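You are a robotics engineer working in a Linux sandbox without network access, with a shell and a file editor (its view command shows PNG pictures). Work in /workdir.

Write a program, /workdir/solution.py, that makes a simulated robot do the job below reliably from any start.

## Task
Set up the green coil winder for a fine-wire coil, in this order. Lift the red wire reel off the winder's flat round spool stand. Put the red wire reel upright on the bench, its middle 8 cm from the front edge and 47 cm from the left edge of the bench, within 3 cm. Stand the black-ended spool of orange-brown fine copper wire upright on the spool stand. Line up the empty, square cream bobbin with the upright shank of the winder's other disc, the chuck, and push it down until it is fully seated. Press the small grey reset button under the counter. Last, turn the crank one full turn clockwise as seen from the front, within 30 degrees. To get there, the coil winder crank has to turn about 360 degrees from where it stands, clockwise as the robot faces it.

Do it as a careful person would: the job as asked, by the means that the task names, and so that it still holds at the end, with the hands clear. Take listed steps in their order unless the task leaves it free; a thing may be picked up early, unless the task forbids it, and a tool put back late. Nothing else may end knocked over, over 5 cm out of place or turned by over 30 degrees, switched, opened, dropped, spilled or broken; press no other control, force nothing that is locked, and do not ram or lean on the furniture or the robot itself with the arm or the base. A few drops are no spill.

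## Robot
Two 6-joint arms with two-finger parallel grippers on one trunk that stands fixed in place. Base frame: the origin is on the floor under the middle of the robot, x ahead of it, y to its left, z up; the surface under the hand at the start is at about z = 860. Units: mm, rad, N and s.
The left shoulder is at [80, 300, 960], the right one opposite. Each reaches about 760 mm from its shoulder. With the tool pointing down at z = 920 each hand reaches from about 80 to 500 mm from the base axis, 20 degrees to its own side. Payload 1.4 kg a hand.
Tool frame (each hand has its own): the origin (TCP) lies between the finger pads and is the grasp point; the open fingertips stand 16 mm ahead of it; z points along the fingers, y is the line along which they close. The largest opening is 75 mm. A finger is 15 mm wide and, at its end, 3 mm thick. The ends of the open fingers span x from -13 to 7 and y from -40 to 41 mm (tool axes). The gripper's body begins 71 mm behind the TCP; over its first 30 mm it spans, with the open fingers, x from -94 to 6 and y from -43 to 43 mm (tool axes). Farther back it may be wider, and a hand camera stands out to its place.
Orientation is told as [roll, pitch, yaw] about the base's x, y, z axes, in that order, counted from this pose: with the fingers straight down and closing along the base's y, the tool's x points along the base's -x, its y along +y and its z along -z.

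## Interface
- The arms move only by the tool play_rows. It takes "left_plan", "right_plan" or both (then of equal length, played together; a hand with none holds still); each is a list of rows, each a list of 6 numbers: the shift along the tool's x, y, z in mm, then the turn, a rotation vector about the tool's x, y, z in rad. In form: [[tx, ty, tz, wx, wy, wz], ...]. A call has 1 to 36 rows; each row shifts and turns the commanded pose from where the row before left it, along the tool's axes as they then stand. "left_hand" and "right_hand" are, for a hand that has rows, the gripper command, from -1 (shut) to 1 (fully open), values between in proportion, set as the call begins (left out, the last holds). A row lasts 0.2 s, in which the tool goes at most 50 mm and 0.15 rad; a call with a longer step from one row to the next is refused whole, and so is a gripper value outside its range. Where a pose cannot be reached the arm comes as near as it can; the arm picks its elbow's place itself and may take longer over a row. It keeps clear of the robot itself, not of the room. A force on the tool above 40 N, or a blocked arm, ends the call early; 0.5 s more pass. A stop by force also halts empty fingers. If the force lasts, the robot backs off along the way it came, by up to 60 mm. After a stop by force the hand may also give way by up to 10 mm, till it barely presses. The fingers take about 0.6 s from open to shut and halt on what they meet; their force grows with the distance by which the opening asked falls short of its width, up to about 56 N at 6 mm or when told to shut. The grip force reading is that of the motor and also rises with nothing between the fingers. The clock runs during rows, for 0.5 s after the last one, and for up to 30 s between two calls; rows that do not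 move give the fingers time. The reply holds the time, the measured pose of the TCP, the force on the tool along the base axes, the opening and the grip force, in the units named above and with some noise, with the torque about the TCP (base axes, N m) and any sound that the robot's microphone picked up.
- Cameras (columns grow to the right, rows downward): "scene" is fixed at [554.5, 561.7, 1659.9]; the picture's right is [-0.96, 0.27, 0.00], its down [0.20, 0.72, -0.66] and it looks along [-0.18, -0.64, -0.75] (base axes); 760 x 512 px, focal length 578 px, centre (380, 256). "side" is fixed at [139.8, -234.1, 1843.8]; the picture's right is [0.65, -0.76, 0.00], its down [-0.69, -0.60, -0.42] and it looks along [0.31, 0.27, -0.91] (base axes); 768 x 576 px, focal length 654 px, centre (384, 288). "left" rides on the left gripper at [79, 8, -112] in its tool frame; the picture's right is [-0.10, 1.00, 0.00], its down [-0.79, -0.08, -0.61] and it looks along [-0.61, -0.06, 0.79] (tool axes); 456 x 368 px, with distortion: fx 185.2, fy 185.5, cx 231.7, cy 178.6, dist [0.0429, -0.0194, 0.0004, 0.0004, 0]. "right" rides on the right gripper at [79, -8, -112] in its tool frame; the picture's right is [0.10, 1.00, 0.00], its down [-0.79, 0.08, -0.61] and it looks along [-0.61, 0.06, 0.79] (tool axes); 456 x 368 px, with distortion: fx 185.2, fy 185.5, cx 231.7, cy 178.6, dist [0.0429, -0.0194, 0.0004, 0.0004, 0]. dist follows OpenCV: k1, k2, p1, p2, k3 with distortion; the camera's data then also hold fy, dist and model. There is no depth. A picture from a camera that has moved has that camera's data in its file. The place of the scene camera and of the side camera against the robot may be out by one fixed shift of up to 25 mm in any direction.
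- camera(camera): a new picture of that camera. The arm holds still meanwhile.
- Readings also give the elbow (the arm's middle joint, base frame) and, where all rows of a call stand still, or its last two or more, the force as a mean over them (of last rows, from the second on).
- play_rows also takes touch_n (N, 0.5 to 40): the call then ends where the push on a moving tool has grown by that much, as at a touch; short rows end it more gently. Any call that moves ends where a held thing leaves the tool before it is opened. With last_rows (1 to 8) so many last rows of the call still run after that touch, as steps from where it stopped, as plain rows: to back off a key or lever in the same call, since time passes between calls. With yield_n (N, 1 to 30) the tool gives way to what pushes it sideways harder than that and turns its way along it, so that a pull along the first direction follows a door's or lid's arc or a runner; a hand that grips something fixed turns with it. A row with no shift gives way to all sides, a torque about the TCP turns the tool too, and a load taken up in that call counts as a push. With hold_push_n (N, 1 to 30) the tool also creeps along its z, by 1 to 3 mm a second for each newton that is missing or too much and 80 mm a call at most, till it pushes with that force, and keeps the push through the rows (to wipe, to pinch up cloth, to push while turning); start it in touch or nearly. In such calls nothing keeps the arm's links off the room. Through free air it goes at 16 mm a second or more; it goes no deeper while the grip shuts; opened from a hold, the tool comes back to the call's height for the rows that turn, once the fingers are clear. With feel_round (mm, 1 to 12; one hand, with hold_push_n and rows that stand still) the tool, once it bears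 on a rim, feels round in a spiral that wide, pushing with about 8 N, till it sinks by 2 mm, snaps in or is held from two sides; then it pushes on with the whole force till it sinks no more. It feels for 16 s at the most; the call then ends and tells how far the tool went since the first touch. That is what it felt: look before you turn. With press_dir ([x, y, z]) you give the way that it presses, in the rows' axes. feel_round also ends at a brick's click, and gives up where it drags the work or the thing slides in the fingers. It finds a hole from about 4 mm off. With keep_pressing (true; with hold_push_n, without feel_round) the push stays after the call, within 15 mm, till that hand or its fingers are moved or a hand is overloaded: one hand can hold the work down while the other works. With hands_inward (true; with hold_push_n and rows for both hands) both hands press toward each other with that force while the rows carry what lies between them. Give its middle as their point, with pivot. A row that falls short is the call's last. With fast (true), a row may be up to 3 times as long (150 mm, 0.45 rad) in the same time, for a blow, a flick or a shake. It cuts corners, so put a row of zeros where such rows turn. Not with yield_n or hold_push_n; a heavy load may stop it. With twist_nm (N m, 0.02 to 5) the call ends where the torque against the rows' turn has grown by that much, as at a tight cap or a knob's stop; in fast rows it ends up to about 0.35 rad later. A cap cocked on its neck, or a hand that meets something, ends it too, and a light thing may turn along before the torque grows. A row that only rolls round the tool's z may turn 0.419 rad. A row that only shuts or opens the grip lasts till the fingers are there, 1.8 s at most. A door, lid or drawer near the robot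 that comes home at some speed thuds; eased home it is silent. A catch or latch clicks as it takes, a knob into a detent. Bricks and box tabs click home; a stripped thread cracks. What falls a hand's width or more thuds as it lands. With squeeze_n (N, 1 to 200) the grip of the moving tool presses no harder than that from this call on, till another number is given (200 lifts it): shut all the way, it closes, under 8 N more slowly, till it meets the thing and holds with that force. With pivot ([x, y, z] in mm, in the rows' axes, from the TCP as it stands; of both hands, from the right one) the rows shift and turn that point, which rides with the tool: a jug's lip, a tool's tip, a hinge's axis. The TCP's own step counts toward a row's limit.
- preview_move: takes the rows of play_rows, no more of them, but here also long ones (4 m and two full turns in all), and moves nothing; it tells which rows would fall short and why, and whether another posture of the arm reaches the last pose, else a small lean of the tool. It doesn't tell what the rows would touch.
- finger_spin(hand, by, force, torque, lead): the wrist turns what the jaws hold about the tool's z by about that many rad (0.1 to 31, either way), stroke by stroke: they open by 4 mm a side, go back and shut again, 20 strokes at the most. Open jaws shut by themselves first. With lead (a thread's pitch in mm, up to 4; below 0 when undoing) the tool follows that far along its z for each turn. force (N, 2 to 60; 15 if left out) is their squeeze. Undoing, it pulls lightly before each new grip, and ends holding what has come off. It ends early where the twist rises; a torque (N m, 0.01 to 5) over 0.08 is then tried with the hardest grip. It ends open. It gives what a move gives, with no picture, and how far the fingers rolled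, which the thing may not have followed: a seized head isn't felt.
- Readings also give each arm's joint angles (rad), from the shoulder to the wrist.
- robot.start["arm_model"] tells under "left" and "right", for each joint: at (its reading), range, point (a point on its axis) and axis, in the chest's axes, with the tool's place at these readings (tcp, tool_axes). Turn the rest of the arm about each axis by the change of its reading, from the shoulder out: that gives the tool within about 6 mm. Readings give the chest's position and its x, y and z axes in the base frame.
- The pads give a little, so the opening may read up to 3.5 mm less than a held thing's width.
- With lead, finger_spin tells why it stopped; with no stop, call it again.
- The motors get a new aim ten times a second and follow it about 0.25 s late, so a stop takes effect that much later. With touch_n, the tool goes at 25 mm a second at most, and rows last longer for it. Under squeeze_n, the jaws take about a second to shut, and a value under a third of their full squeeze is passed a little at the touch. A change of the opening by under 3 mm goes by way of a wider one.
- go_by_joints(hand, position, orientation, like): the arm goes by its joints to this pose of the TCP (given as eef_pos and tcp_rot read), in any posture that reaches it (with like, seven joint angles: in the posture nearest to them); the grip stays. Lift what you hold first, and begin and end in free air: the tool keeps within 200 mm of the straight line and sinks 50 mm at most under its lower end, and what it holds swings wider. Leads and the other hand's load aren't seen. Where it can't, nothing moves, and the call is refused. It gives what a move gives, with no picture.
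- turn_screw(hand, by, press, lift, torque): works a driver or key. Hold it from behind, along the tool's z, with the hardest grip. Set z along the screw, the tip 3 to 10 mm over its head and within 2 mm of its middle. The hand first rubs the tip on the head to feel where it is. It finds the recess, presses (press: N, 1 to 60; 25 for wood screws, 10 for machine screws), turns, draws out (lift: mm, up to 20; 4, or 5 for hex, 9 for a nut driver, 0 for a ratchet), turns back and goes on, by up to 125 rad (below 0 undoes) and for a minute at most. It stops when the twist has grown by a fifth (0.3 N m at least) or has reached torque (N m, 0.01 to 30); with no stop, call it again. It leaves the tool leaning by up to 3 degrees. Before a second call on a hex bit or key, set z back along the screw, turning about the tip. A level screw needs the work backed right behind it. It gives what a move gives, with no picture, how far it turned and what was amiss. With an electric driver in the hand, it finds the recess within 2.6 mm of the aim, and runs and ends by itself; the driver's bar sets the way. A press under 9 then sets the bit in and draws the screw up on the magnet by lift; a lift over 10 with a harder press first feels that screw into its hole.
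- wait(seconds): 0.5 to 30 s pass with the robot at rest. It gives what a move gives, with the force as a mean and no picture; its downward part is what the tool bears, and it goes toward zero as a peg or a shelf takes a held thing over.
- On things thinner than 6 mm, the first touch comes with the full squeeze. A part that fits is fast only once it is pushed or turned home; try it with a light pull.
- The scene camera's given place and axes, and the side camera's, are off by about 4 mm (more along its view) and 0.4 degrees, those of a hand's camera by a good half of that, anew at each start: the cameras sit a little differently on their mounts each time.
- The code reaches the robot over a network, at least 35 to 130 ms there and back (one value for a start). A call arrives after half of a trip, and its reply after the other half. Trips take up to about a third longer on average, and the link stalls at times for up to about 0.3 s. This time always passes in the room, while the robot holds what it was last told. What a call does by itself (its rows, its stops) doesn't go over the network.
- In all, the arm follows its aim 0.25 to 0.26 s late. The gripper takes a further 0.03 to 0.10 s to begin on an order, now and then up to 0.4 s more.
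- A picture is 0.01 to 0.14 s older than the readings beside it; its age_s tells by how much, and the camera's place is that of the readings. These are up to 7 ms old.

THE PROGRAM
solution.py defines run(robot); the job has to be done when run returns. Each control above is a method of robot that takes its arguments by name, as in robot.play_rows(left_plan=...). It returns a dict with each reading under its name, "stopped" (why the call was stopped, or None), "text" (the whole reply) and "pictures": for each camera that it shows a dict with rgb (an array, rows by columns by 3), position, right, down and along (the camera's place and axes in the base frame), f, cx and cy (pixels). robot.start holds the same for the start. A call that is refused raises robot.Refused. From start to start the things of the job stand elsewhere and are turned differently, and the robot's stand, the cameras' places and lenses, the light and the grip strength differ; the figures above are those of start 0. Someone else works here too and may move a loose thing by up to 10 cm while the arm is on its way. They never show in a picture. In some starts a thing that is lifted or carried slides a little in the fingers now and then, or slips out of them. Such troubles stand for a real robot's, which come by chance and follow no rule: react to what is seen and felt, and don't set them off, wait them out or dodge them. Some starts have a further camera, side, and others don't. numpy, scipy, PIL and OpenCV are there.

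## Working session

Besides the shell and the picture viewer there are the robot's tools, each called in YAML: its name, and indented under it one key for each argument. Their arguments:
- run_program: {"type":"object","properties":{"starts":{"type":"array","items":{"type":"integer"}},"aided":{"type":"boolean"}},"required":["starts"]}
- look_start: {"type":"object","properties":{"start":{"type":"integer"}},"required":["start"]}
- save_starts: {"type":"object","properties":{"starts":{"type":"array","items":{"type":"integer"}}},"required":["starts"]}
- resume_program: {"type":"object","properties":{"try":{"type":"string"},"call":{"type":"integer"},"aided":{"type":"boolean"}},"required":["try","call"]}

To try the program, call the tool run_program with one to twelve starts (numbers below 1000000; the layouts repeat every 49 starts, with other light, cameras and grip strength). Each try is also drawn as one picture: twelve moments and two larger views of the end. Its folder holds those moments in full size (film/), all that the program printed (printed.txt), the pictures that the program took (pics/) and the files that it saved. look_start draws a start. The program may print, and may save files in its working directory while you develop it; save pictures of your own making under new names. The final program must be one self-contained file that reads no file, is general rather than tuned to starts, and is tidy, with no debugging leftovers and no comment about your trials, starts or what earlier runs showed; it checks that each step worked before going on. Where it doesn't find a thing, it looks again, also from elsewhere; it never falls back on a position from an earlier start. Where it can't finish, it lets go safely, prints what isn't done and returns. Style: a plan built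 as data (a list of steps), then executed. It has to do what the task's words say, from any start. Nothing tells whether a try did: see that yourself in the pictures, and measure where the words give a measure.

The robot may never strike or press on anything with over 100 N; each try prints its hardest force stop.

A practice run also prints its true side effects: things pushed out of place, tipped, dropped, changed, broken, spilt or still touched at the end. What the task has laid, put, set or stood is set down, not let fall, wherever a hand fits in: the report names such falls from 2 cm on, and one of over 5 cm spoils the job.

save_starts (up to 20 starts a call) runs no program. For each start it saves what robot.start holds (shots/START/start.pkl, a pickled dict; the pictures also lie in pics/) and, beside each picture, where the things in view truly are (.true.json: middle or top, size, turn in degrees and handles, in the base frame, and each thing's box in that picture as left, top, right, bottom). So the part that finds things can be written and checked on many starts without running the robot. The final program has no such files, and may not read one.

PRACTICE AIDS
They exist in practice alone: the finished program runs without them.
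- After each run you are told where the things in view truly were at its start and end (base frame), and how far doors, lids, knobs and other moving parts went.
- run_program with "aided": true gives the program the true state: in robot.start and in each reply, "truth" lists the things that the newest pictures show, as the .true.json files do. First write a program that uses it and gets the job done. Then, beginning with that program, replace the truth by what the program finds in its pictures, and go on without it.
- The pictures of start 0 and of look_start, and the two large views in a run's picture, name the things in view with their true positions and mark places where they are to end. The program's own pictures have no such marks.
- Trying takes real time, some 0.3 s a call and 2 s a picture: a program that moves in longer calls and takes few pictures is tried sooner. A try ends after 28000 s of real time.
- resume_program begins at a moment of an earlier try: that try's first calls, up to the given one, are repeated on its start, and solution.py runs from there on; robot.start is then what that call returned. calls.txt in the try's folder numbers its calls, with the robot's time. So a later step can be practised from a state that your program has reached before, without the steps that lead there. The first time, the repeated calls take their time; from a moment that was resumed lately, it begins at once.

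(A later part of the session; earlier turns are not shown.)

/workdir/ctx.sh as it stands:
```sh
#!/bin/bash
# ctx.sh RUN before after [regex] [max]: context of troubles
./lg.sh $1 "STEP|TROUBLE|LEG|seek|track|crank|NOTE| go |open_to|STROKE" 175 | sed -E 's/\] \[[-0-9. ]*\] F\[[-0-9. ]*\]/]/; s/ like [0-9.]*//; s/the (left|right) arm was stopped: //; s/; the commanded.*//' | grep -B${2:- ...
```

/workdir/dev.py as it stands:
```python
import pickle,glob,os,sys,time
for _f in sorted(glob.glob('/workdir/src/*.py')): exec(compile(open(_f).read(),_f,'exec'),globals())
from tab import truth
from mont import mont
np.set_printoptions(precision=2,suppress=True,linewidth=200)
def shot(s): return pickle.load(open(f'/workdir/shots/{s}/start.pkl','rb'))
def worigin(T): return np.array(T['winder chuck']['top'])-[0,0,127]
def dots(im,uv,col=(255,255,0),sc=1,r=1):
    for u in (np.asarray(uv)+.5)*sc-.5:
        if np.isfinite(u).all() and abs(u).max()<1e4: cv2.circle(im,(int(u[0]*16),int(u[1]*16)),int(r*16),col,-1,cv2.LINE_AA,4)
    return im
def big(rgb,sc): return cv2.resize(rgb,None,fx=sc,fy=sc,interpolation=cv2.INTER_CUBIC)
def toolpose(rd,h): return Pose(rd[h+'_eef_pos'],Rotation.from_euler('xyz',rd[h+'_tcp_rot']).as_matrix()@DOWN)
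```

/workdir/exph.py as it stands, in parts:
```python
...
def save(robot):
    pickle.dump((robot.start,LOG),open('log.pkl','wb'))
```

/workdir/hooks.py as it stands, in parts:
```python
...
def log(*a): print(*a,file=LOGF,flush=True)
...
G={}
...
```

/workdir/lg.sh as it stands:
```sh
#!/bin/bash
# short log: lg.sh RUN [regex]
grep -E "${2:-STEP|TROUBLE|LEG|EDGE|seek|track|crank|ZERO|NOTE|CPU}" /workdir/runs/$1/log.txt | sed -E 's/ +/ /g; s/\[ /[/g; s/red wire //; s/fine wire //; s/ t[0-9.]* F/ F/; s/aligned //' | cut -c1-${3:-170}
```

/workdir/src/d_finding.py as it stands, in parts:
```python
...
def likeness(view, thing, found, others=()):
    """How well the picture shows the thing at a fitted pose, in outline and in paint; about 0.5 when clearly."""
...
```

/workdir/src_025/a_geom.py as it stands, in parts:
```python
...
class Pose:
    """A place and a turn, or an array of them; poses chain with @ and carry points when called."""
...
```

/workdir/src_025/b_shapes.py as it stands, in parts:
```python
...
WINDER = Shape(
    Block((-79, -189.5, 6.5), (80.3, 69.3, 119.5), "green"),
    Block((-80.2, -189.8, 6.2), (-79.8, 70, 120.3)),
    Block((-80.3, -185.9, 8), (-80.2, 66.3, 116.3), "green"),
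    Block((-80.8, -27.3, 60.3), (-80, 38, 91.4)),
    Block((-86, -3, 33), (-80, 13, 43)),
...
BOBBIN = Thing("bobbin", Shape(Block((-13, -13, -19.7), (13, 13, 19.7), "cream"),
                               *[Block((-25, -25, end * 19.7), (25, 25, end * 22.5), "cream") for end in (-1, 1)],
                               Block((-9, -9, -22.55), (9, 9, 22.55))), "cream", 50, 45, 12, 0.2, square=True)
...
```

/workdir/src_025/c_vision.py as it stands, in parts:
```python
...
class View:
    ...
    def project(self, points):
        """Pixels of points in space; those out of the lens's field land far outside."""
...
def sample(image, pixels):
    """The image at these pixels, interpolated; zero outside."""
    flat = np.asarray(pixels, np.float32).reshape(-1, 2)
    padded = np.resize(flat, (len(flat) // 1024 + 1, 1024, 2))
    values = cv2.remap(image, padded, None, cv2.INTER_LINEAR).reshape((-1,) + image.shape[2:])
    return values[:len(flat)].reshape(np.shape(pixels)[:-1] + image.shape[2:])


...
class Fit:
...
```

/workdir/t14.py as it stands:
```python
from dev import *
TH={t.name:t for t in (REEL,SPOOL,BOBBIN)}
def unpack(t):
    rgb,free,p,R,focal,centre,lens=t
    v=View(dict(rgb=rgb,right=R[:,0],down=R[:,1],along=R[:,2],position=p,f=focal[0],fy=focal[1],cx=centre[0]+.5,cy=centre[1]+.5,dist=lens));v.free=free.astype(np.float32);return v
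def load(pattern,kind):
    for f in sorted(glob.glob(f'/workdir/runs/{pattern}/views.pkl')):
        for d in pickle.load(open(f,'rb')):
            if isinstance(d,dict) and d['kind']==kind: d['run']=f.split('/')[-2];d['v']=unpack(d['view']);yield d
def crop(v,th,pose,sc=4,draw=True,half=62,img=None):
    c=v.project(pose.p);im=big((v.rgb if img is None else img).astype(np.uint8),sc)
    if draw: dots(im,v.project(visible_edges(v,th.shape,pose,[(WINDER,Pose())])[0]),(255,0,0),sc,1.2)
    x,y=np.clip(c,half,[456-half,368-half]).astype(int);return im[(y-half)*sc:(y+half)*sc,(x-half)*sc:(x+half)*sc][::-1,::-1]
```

```bash
cd /workdir; ./ctx.sh 029_start183 7 12 TROUBLE 1; echo; ./ctx.sh 029_start134 3 3 "reach that" 1;./ctx.sh 029_start163 3 3 "reach that" 1
cat > t56.py <<'E'
from t14 import *
from PIL import Image
R=[];ims=[]
for d in load('02[6-9]*','track'):
    if d['name']!='bobbin' or d['held']: continue
    v=d['v'];th=BOBBIN;place=Pose(d['p'],d['R']);others=[(WINDER,Pose())]+[(TH[n].shape,Pose(p,R_)) for n,p,R_ in d['places'] if n!='bobbin']
    t=[t for t in d['truth'] or [] if t['name']=='coil bobbin']
    if not t or np.linalg.norm(place.p-(np.array(t[0]['centre'])-d['O']))>9: continue
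    px=v.project(place(np.array([(x,y,22.5) for x in(-18,18) for y in(-18,0,18)]+[(0,0,0)])))
    red,green,blue=np.log(sample(v.soft,px)+4).T;G=np.log(v.soft[...,1]+4);med=np.median(G[v.free>0])
    R.append((d['run'][9:],place.p[2]>100,np.median((red-green)[:6]),np.median((green-blue)[:6]),np.median(green[:6])-med,green[6]-med,likeness(v,th,Fit(place,1.),others)))
    ims.append(crop(v,th,place,1,False))
for r in R[::5]: print(*r[:2],np.array(r[2:]))
ims=ims[::5][:30];Image.fromarray(np.vstack([np.hstack(ims[i:i+10]) for i in(0,10)])).save('v/e.png')
E
python t56.py
```

```text
 r go 1 to [-2.3 -131.8 151.3 45. 54.5 0.1] miss [1.1 -0.1 1.1] w74.9 g0.1 
 r open_to 0 F[2.3 -0.1 0.5] w57.7 g59.4
 r go 1 to [-2.4 -130.4 152.3 45. 54.5 0.3] miss [-0.4 0.4 0.7] w57.7 g58.4 
 r go 6 to [-2.4 -130.4 184.3 45. 54.5 0.3] miss [-4.2 -1.5 -3.1] w57.2 g59.1 
 r go 1 to [-2.4 -130.4 184.3 45. 54.5 0.3] miss [-2.5 0.4 -1.2] w57.2 g58.8 
 track reel sup 0.76 n 131 [-8.4 -132.4 155.6] yaw 44.9 lean 0.7 moved [-2.7 -0.3 -16. ] TRUE mid [-10. -134. 155.] yaw 120.0 tilt 1
LEG reel right cost 0.6 hand [3.1 -0.5 26.5 -0. 54. 0.1] grasp [-5. -132.5 182.1 7.4 53.3 0.3] leave [-128.8 -250.1 44. -0. 54. 0.1] to [-131.9 -249.6 17.5] yaw 0.0 lean 0.0
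TROUBLE stopped in row 14 (right hand): the held thing left the tool
TROUBLE the reel is not between the fingers
 r go 1 to [-110.6 -218.5 216. 17.9 55.6 -0.4] miss [0.1 -0.1 -0.2] w0.0 g39.5 
 r open_to 20 F[0.4 0.1 0.8] w20.0 g0.1
 r go 12 to [-157.7 -233.7 264.8 17.9 55.6 -0.4] miss [-0.1 0.2 -1.8] w20.0 g0.0 
 r go 10 to [-314.4 -318.5 207.1 31.4 45. 0. ] miss [-1. -0. -1.2] w20.0 g0.0 
 l go 12 to [-230. 150. 170. 0. 30. 0.] miss [-0.5 0.5 -2.9] w74.9 g0.1 
 l go 12 to [-330.7 361.3 207.1 -28.6 45. -0. ] miss [-0.2 -0.1 -1.2] w74.9 g0.2 
 r go 13 to [-230. -80. 170. -0. 30. 0.] miss [-0.2 -0.7 -0.9] w20.0 g0.1 
seek reel [-35. -392.2 26.6] yaw -154.8 lean 89.8 TRUE mid [-42. -384. 30.] yaw -64.0 tilt 90
TROUBLE no hand can carry the reel to its place
 r go 1 to [-231.4 -80.5 168.8 0.2 29.9 -0.2] miss [1.4 0.5 1.2] w20.0 g0.1 
 r open_to 40 F[-2.7 -1.9 -1.5] w40.1 g0.1

 l go 1 to [145. 83.1 52.6 -35.5 68.4 0.1] miss [1.1 2.1 -0.4] w31.3 g0.1 
 l open_to 0 F[-1.9 0.8 2.2] w14.7 g58.8
 l go 1 to [145.5 83.8 52.5 -35.6 68.4 0.2] miss [0.3 -0.1 0.2] w14.7 g59.0 
TROUBLE the left arm does not reach that far
 track bobbin sup 0.81 n 136 [145.2 63.9 22.6] yaw -35.4 lean 0.7 moved [2.8 -1. 0.6] TRUE mid [146. 62. 23.] yaw 54.0 tilt 0
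LEG bobbin left cost 0.8 hand [-10.3 16.9 29.9 -0.2 67.8 0.3] grasp [154.2 81.5 52.4 -59.5 68.4 0.6] leave [-159.1 79.4 52.4 -20.2 67.8 0.3] to [-155.3 60. 22.5] yaw -20.0 lea
 l go 27 to [-159.1 79.4 84.4 -20.2 67.8 0.3] miss [-1.4 2.8 -6.3] w14.7 g59.1 
 r go 1 to [46.7 -135.6 150.9 52.5 62.3 0. ] miss [-0.1 -1. -0.9] w74.7 g0.1 
 r open_to 0 F[2.8 0.6 -0.1] w58.5 g52.8
 r go 1 to [46.2 -137. 149.8 52.4 62.4 0.2] miss [-2.3 -1.1 0.8] w58.5 g52.5 
TROUBLE the right arm does not reach that far
 track reel sup 0.70 n 106 [42.8 -134.7 141.9] yaw 52.8 lean 2.1 moved [0.3 1.1 1.4] TRUE mid [35. -138. 142.] yaw 120.0 tilt 1
LEG reel right cost 0.7 hand [-2.6 -0.9 6.9 -0.1 63.9 -0.4] grasp [41.3 -136.6 148.8 30.2 61.8 -0.2] leave [-135.2 -251.4 24.4 14.9 63.9 -0.4] to [-132.9 -249.9 17.5] yaw 0.0 
 r go 13 to [-115.7 -221.7 203.6 6. 60. 1.9] miss [-8.7 -2.8 -20.5] w58.5 g53.0 
119 False [ 0.04  0.12  0.62 -0.07  0.72]
119 True [-0.01  0.03  0.47 -0.14  0.  ]
122 False [ 0.04  0.18 -0.05  0.05  0.  ]
123 False [-0.07  0.09  0.48 -0.19  0.51]
125 True [-0.04  0.07  0.55 -0.1   0.  ]
127 False [-0.06  0.15 -0.06  0.05  0.35]
132 False [ 0.02  0.17  0.57 -0.1   0.56]
133 True [-0.02  0.09  0.54  0.1   0.  ]
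136 False [ 0.05  0.23 -0.08 -0.18  0.  ]
135 False [ 0.06  0.18  0.3  -0.15  0.57]
138 False [ 0.02  0.14  0.64 -0.08  0.67]
139 False [-0.02  0.23 -0.36  0.07  0.  ]
140 False [-0.04  0.08  0.65 -0.12  0.6 ]
140 True [-0.02  0.06  0.12 -0.4   0.  ]
142 False [ 0.11  0.34 -0.45 -0.35  0.  ]
144 False [ 0.01  0.08  0.69 -0.14  0.  ]
144 True [ 0.    0.08  0.36 -0.08  0.  ]
161 False [ 0.05  0.22 -0.03  0.14  0.19]
162 False [ 0.05  0.21  0.24 -0.04  0.3 ]
123 True [-0.08  0.    0.38 -0.17  0.18]
101 False [ 0.07  0.27 -0.39 -0.18  0.  ]
126 False [-0.01  0.1   0.7   0.44  0.53]
134 False [ 0.01  0.19  0.09 -0.06  0.45]
150 False [ 0.01  0.06  0.15 -0.11  0.19]
163 False [ 0.    0.17  0.1  -0.12  0.  ]
165 False [ 0.03  0.19  0.06 -0.33  0.  ]
167 True [0.   0.13 0.39 0.11 0.  ]
```

View /workdir/v/e.png

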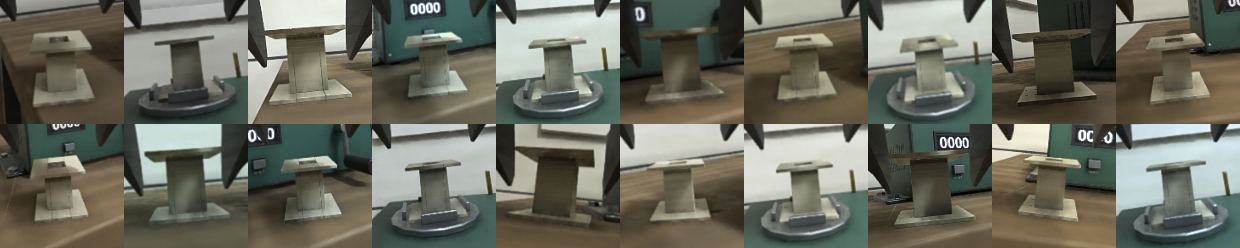

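```bash
cd /workdir && wc -l src/*.py && ls runs | tail -5
```

```text
  176 src/a_geom.py
  130 src/b_shapes.py
  209 src/c_vision.py
  124 src/d_finding.py
   99 src/e_linkage.py
  183 src/f_arm.py
  280 src/g_room.py
  435 src/h_hands.py
   46 src/i_plan.py
 1682 total
029_start164
029_start165
029_start167
029_start175
029_start183
```

```bash
cd /workdir && cat src/h_hands.py src/i_plan.py
```

```text
# ---------------------------------------------------------------- looking and handling

class Cell:
    """The robot at the bench: what it knows of the things, and how it handles them."""

    SURE, LIKELY = 0.5, 0.2
    LOOKOUTS = [(-230, 150, 170), (-230, -80, 170), (-90, 170, 190), (-130, -260, 190), (-40, -60, 260)]

    def __init__(self, robot):
        self.robot = robot
        self.arms = [Arm(robot, hand) for hand in ("left", "right")]
        self.room = Room(self.arms)
        self.level = np.mean([arm.reading.p[2] for arm in self.arms]) - 25
        self.fixed, self.goals = {}, {}
        self.blanks, self.fallen = {thing: [] for thing in THINGS}, set()
        self.crank_end = None

    # ---- moving about

    def home(self, arm):
        side = np.sign(arm.link.foot[1])
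        return arm.base @ aimed(arm.link.foot + (210, 40 * side, 100), -30 * side, 45)

    def at_home(self, arm):
        return apart(arm.pose, self.home(arm)) < 40

    def go_home(self, but=None):
        """Take the hands out of the way, empty."""
        for arm in self.arms:
            if arm is not but and arm.held:
                self.set_aside(arm.held)
            if arm is not but and not self.at_home(arm):
                arm.follow(self.room.route(arm, self.home(arm)))

    def travel(self, arm, goal):
        """Go to a pose by a clear way; while the arm is unsure of itself, it looks on the way."""
        self.go_home(but=arm)
        path = self.room.route(arm, goal)
        if arm.doubt(goal) > 5 and len(path.p) > 8:
            arm.follow(path[:int(0.65 * len(path.p))])
            self.check_hold(arm) if arm.held else arm.look(self.room.seen())
            path = self.room.route(arm, goal)
        arm.follow(path)

    def back_off(self, arm):
        """Draw the hand away from where it is, as far as there is reach for it."""
        away = UP * 40 if arm.held else standoff(arm.pose).p - arm.pose.p
        for share in (1.0, 0.5):
            if arm.room(arm.pose.moved(share * away)) > 3:
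                return arm.slide(arm.pose.moved(share * away), 6, push=UP * (arm.held.weight if arm.held else 0))

    # ---- finding

    def picture(self, name):
        view = View(self.robot.camera(camera=name)["pictures"][name])
        view.pose = self.fixed.get(name, view.pose)
        return view

    def views(self):
        """Views of the bench: with the hands out of the way, then from further places."""
        self.go_home()
        yield from map(self.picture, self.fixed)
        yield from (view for arm in self.looks() if (view := arm.look(self.room.seen())).aligned)

    def looks(self):
        """Each arm as it stands, then one at each lookout."""
        yield from self.arms
        for point in self.LOOKOUTS:
            heading, tilt = np.array(list(itertools.product((-30, 0, 30), (30, 45, 60, 75)))).T
            poses = aimed(np.array(point, float), heading, tilt)
            try:
                arm, k = self.room.easiest(poses[:, None], tilt / 20 + np.abs(heading) / 30, 75)
                self.travel(arm, poses[k])
            except Trouble:
                continue
            yield arm

    def evidence(self):
        """A growing list of views, from when the hands have given two."""
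        seen = []
        for view in self.views():
            seen.append(view)
            if len(seen) >= len(self.fixed) + 2:
                yield seen

    def prior(self, thing, place):
        """A place counts for more where the thing was noted, and for less where it was sought in vain."""
        noted = thing in self.room.places and apart(place, self.room.places[thing]) < 15
        return self.LIKELY * noted - 0.3 * sum(apart(place, blank) < 25 for blank in self.blanks[thing])

    def is_decided(self, tally):
        """Whether one place has enough votes, and clearly more than any elsewhere."""
        best = max(tally, key=tally.get, default=None)
        rival = max((votes for place, votes in tally.items() if apart(place, best) > 30), default=0)
        return tally.get(best, 0) >= max(self.SURE, rival + 0.35)

    def seek(self, things, views):
        """The likeliest place of each thing. Each view may propose places, and all the views vote on them."""
        room, seen = self.room, []
        areas = [(STAND[2], (-100, -210), (100, 90)), (0, (room.front - 20, -500), (420, room.left + 20))]
        tallies = {thing: {room.places[thing]: self.LIKELY} if thing in room.places else {} for thing in things}

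        def unsure():
            return [(thing, tally) for thing, tally in tallies.items() if not self.is_decided(tally)]

        for view in views:
            seen.append(view)
            for thing, tally in unsure():
                others, slack = [(WINDER, Pose()), *room.seen(thing)], spread((5, 5, 3), (3, 3, 6))

                def votes(place, voters):
                    return sum(max(resemblance(voter, thing, place, slack, others)[0] - 0.2, 0) for voter in voters)

                for place in tally:
                    tally[place] += votes(place, [view])
                for place in itertools.chain(*(search(view, thing, *area, thing in self.fallen, others) for area in areas)):
                    if all(apart(place, known) > 12 or thing.askew(place, known) > 12 for known in tally):
                        tally[place] = self.prior(thing, place) + votes(place, seen)
            if not unsure():
                break
        best = {thing: max(tally, key=tally.get) for thing, tally in tallies.items() if tally}
        return {thing: self.by_label(thing, place, seen) for thing, place in best.items() if tallies[thing][place] > self.LIKELY}

    def by_label(self, thing, place, views):
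        """The pose with the labelled end as its top: what has fallen may have turned over."""
        others = [(WINDER, Pose()), *self.room.seen(thing)]
        over = thing in self.fallen and sum(label_vote(view, thing, place, others) for view in views) < 0
        return place @ Pose(R=turn([np.pi * over, 0, 0]))

    def find(self, views=()):
        """Look for the things whose places are not known."""
        missing = [thing for thing in THINGS if thing not in self.room.places and not self.room.holder(thing)]
        if missing:
            self.room.places.update(self.seek(missing, itertools.chain(views, self.views())))
        for thing in missing:
            if thing not in self.room.places:
                raise Trouble(f"the {thing.name} is not to be seen")

    def track(self, view, thing, place, *slacks):
        """The thing's pose near where it is expected; None if the view shows it gone. A wider slack must fit better."""
        others = [(WINDER, Pose()), *self.room.seen(thing)]
        fits = [locate(view, thing.shape, place, slack, place.p + UP * thing.height / 5, others) for slack in slacks]
        found = fits[np.argmax([f.merit * 0.9 ** k for k, f in enumerate(fits)])]
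        if found.support > 0.42 and found.count > 35 and (thing.square or likeness(view, thing, found, others) > 0.25):
            return found.pose
        hidden = len(visible_edges(view, thing.shape, place, others)[0]) < 80
        return place if hidden else None

    def lose(self, thing):
        """Give up the place noted for a thing, and trust it less when it is seen there again."""
        self.blanks[thing].append(self.room.places.pop(thing))
        self.fallen.add(thing)

    def spot(self, arm, thing):
        """Look at a resting thing from the hand; tell whether it is still as it was noted."""
        noted = self.room.places[thing]
        slacks = spread((6, 6, 3), (2, 2, 6)), spread((10, 10, 5), 12)
        place = self.track(arm.look(self.room.seen()), thing, noted, *slacks[:1 + (thing in self.fallen)])
        if place is None:
            self.lose(thing)
            return False
        self.room.places[thing] = place
        return apart(place, noted) < 12 and thing.askew(place, noted) < 10

    # ---- carrying

    def check_grip(self, arm):
        if arm.held and abs(arm.width - arm.span) > 8:
            thing, arm.held = arm.held, None
            self.fallen.add(thing)
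            raise Trouble(f"the {thing.name} is not between the fingers")

    def check_hold(self, arm):
        """Feel and look for the thing in the hand, and note how it sits."""
        self.check_grip(arm)
        view = arm.look(self.room.seen(arm.held))
        slack = spread((3, 1, 3), (1, 4, 1), arm.pose.R)
        place = self.track(view, arm.held, arm.pose @ arm.grip, slack, 9 * slack)
        if place is None:
            raise Trouble(f"the {arm.held.name} does not show in the fingers")
        arm.grip = arm.pose.inv @ place

    def approach(self, thing, goal):
        """Bring an open hand before the thing, choosing anew whenever the thing is found elsewhere."""
        for _ in range(5):
            self.find()
            try:
                leg = choose_leg(self.room, thing, [goal])
            except Trouble:
                self.lose(thing)
                raise
            leg.arm.open_to(leg.width)
            self.travel(leg.arm, standoff(leg.grasp(self.room.places[thing])))
            if self.spot(leg.arm, thing):
                return leg
        raise Trouble(f"the {thing.name} is not where it seems to be")

    def pick(self, thing, leg):
        """Grip the thing and lift it. A grasp that fails is noted, so that the next one differs."""
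        arm, places = leg.arm, self.room.places
        grasp = leg.grasp(places[thing])
        self.room.misses.append(grasp)
        arm.slide(standoff(grasp, 0.5))
        arm.settle(standoff(grasp, 0.5))
        arm.slide(grasp, 8)
        if not self.spot(arm, thing):
            raise Trouble(f"the {thing.name} moved as the hand came")
        arm.settle(leg.grasp(places[thing]))
        arm.shut(60)
        gripped, place = arm.pose, places.pop(thing)
        arm.held, arm.span, arm.grip = thing, leg.grip.span, gripped.inv @ Pose(place.p, leg.take)
        self.check_grip(arm)
        self.room.misses.pop()
        lifted = gripped.moved(UP * Spot(place).rise)
        arm.bear(UP * thing.weight)
        arm.slide(lifted, 6, gripped)
        self.check_grip(arm)
        arm.weigh(lifted)
        self.check_hold(arm)

    def put(self, thing, leg):
        """Set the held thing down and let go; if it slides in the fingers on the way, keep it for another plan."""
        arm, goal, planned = leg.arm, leg.goal, leg.arm.grip

        def above(rise):
            return Pose(goal.pose.p + UP * rise, leg.leave) @ leg.grip.pose.inv @ planned @ arm.grip.inv

        self.travel(arm, above(goal.rise))
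        for _ in range(4):
            self.check_hold(arm)
            if apart(arm.grip, planned) > 7 or thing.askew(arm.grip, planned) > 6:
                return
            if arm.near(above(goal.rise), 3):
                break
            arm.settle(above(goal.rise))
        if not arm.near(above(goal.rise), 7):
            raise Trouble(f"the {thing.name} does not come over its place")
        arm.lower(above(0), goal.push)
        self.check_hold(arm)
        if not goal.holds(arm.pose @ arm.grip):
            raise Trouble(f"the {thing.name} does not go down into its place")
        arm.bear(0 * UP)
        self.room.places[thing], arm.held = arm.pose @ arm.grip, None
        arm.open_to(arm.span + 15)
        self.back_off(arm)
        self.spot(arm, thing)

    def set_aside(self, thing):
        """Set a held thing down at any free spot of the bench."""
        for _ in range(3):
            if holder := self.room.holder(thing):
                self.check_hold(holder)
                self.put(thing, choose_leg(self.room, thing, rests(self.room, thing)))
        if self.room.holder(thing):
            raise Trouble(f"the {thing.name} cannot be set down")

    def carry(self, thing, aim):
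        """Bring a thing to the spot that aim gives, and see from close by that it stands there."""
        goal, places = aim(), self.room.places
        self.goals[thing] = goal, aim
        for _ in range(6):
            if holder := self.room.holder(thing):
                self.check_hold(holder)
            else:
                leg = self.approach(thing, goal)
                if goal.holds(places[thing]):
                    return
                self.pick(thing, leg)
            self.put(thing, choose_leg(self.room, thing, [goal]))
            if thing in places and goal.holds(places[thing]):
                return
        raise Trouble(f"the {thing.name} does not stay in its place")

    # ---- the steps

    def winder_by_hand(self):
        """The winder's pose as a hand sees it from home, turning this way and that."""
        for heading, arm in itertools.product((0, 25, -25), self.arms):
            arm.slide(self.home(arm).moved(0, np.radians(heading) * UP), 20)
            view = arm.view()
            if place := find_winder(view, self.level, 3):
                return Pose(view.pose.p).moved(0, np.cross(place.R[:, 2], UP)) @ Pose(-view.pose.p) @ place
        raise Trouble("the coil winder is not to be seen")

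    def take_bearings(self):
        """Raise the hands, find the winder, and from then on reckon all places from it."""
        for arm in self.arms:
            if not self.at_home(arm):
                arm.slide(arm.pose.moved(UP * 100), 20)
                arm.slide(self.home(arm), 30)
        views = {name: self.picture(name) for name in ("scene", "side") if name in self.robot.start["pictures"]}
        places = {name: place for name, view in views.items() if (place := find_winder(view, self.level, 0.4))}
        self.fixed = {name: place.inv @ views[name].pose for name, place in places.items()}
        place = next(iter(places.values()), None) or self.winder_by_hand()
        for arm in self.arms:
            arm.base = standing(place.p, place.yaw).inv

    def survey(self):
        """Find the bench's front and left edges, and the things."""
        for seen in self.evidence():
            front = bench_edge(seen, 0, np.arange(-110.0, -420, -1), np.arange(-450.0, 150, 6))
            left = front and bench_edge(seen, 1, np.arange(140.0, 520), np.arange(front + 40, 350, 6))
            if left:
                self.room.front, self.room.left = front, left
                return self.find(seen)
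        raise Trouble("an edge of the bench is not to be seen")

    def put_on_bench(self, thing, from_front, from_left):
        point = self.room.front + from_front, self.room.left - from_left, 0
        self.carry(thing, lambda: Spot(thing.on(point), within=18))

    def put_on_stand(self, thing):
        self.carry(thing, lambda: Spot(thing.on(STAND), within=12))

    def chuck_turn(self):
        """How the chuck's square nest is turned; as last seen if it is covered by now."""
        for seen in self.evidence():
            others = [(WINDER, Pose()), *self.room.seen(CHUCK_BARS)]
            angle = turned_to(seen, CHUCK_BARS, lambda yaw: standing((0, 0, 0), yaw), np.arange(-42, 45, 7.0), 90, others)
            if angle is not None:
                self.room.chuck = angle
                break
        if self.room.chuck is None:
            raise Trouble("the chuck's nest is not to be seen")
        return self.room.chuck

    def seat_on_chuck(self, thing):
        self.carry(thing, lambda: Spot(thing.on(CHUCK, self.chuck_turn()), within=10, push=6))

    def press_reset(self):
        """Press the button with the shut fingertips till it clicks."""
        heading, tilt = np.array(list(itertools.product((-20, -10, 0, 10, 20), (52, 58, 64)))).T
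        ways = aimed(BUTTON + [[-70, 0, 4], [-30, 0, 4], [-14, 0, 4]], heading[:, None], tilt[:, None])
        arm, k = self.room.easiest(ways, (heading / 15) ** 2 + ((tilt - 58) / 10) ** 2, 0, [HOUSING])
        far, close, pressed = ways[k]
        arm.open_to(0, squeeze_n=20)
        self.travel(arm, far)
        arm.look()
        arm.slide(close, 6)
        arm.look()
        arm.settle(close, 2)
        before = arm.clicks
        arm.slide(pressed, 4)
        for force in (3.5, 8.0):
            arm.slide(pressed, start=pressed, push=np.array([force, 0, 0]))
            if arm.clicks > before:
                break
        clicked = arm.clicks > before
        arm.slide(far, 8, push=0 * UP)
        if not clicked:
            raise Trouble("the reset button did not click")

    def see_crank(self, arm, span):
        """Look for the crank within so many degrees of where it was noted; tell whether it shows."""
        room = self.room
        angles = room.crank + np.arange(-span, span, 10)
        angle = turned_to([arm.look(room.seen())], CRANK, crank_at, angles, 360, room.seen())
        room.crank = room.crank if angle is None else angle
        return angle is not None

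    def face_crank(self, arm):
        """Bring the hand before the crank's handle, and see for sure where that stands."""
        for share in (1.0, 0.6, 1.4, 1.0):
            noted = self.room.crank
            self.travel(arm, standoff(on_handle(noted, 0), share))
            if self.see_crank(arm, 180) and abs(self.room.crank - noted) < 10:
                return
        raise Trouble("the crank is not to be seen")

    def stroke(self, arm, end):
        """Pinch the handle, roll the hand along with it, and let go."""
        room, girth = self.room, 2 * CRANK.parts[0].radius
        angles, banks = choose_stroke(room, arm, end)
        ready = on_handle(angles[0], banks[0])
        if apart(arm.pose, ready) > 15:
            self.travel(arm, standoff(ready, 0.6))
            arm.look(room.seen())
            arm.slide(ready, 6)
        else:
            arm.slide(ready, 20)
        self.see_crank(arm, 10)
        arm.settle(on_handle(room.crank, banks[0]), 3)
        arm.shut(40)
        if abs(arm.width - girth) > 5:
            raise Trouble("the fingers missed the crank's handle")
        try:
            arm.follow(on_handle(np.linspace(room.crank, angles[-1], len(banks)), banks)[1:])
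        finally:
            _, y, z = arm.pose((0, 0, -4)) - CRANK_AXLE
            room.crank += wrapped(np.degrees(np.arctan2(y, -z)) - room.crank, 360)
        if abs(arm.width - girth) > 5:
            raise Trouble("the crank's handle left the fingers")
        arm.open_to(42)

    def turn_crank(self, by):
        """Turn the crank in strokes, as the handle is fixed and would roll out of a still hand."""
        room, poses = self.room, on_handle(*np.mgrid[0:360:15, -45:46:15].reshape(2, -1))
        arm = min(self.arms, key=lambda arm: np.minimum(room.strain(arm, poses, 42, [CRANK]), 10).sum())
        arm.open_to(42)
        self.face_crank(arm)
        self.crank_end = room.crank + by if self.crank_end is None else self.crank_end
        for _ in range(24):
            if abs(room.crank - self.crank_end) < 8:
                self.back_off(arm)
                self.face_crank(arm)
                if abs(room.crank - self.crank_end) < 12:
                    return
            self.stroke(arm, self.crank_end)
        raise Trouble("the crank does not follow the hand")

    def finish(self):
        """Take the hands clear, and bring back what has been moved from its place."""
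        found = self.seek(THINGS, self.views())
        for thing, (goal, aim) in self.goals.items():
            stands = thing in found and is_upright(found[thing]) and apart(found[thing], goal.pose) < goal.within + 10
            if not stands:
                self.room.places.pop(thing, None)
                self.carry(thing, aim)
        self.go_home()

    # ---- after trouble

    def recover(self):
        """Free the hands from whatever went wrong; one that still has its thing keeps it."""
        for arm in self.arms:
            with contextlib.suppress(Trouble):
                self.check_grip(arm)
            if not self.at_home(arm):
                with contextlib.suppress(Trouble):
                    if not arm.held:
                        arm.bear(0 * UP)
                        arm.open_to(arm.width + 20)
                    self.back_off(arm)


# ---------------------------------------------------------------- the plan

@dataclass
class Step:
    """A part of the job. Its action checks its own work, and may be begun anew after any trouble."""

    what: str
    action: Callable
    arguments: tuple = ()
    tries: int = 10


PLAN = [
    Step("find the coil winder", Cell.take_bearings, tries=3),
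    Step("find the edges of the bench and the things", Cell.survey, tries=3),
    Step("put the red wire reel on the bench", Cell.put_on_bench, (REEL, 80, 470)),
    Step("stand the fine wire spool on the spool stand", Cell.put_on_stand, (SPOOL,)),
    Step("seat the bobbin on the chuck", Cell.seat_on_chuck, (BOBBIN,)),
    Step("press the reset button", Cell.press_reset, tries=4),
    Step("turn the crank one full turn clockwise", Cell.turn_crank, (360,)),
    Step("take the hands clear and see that all still holds", Cell.finish, tries=3),
]
GIVE_UP = Step("let go and take the hands clear", Cell.go_home, tries=3)


def carry_out(cell, step):
    for _ in range(step.tries):
        try:
            step.action(cell, *step.arguments)
            return True
        except Trouble as trouble:
            print(f"Trouble: {trouble}.")
            cell.recover()
    return False


def run(robot):
    cell = Cell(robot)
    for index, step in enumerate(PLAN):
        if not carry_out(cell, step):
            carry_out(cell, GIVE_UP)
            print("Not done: " + "; ".join(left.what for left in PLAN[index:]) + ".")
            return
    print("The winder is set up.")
```

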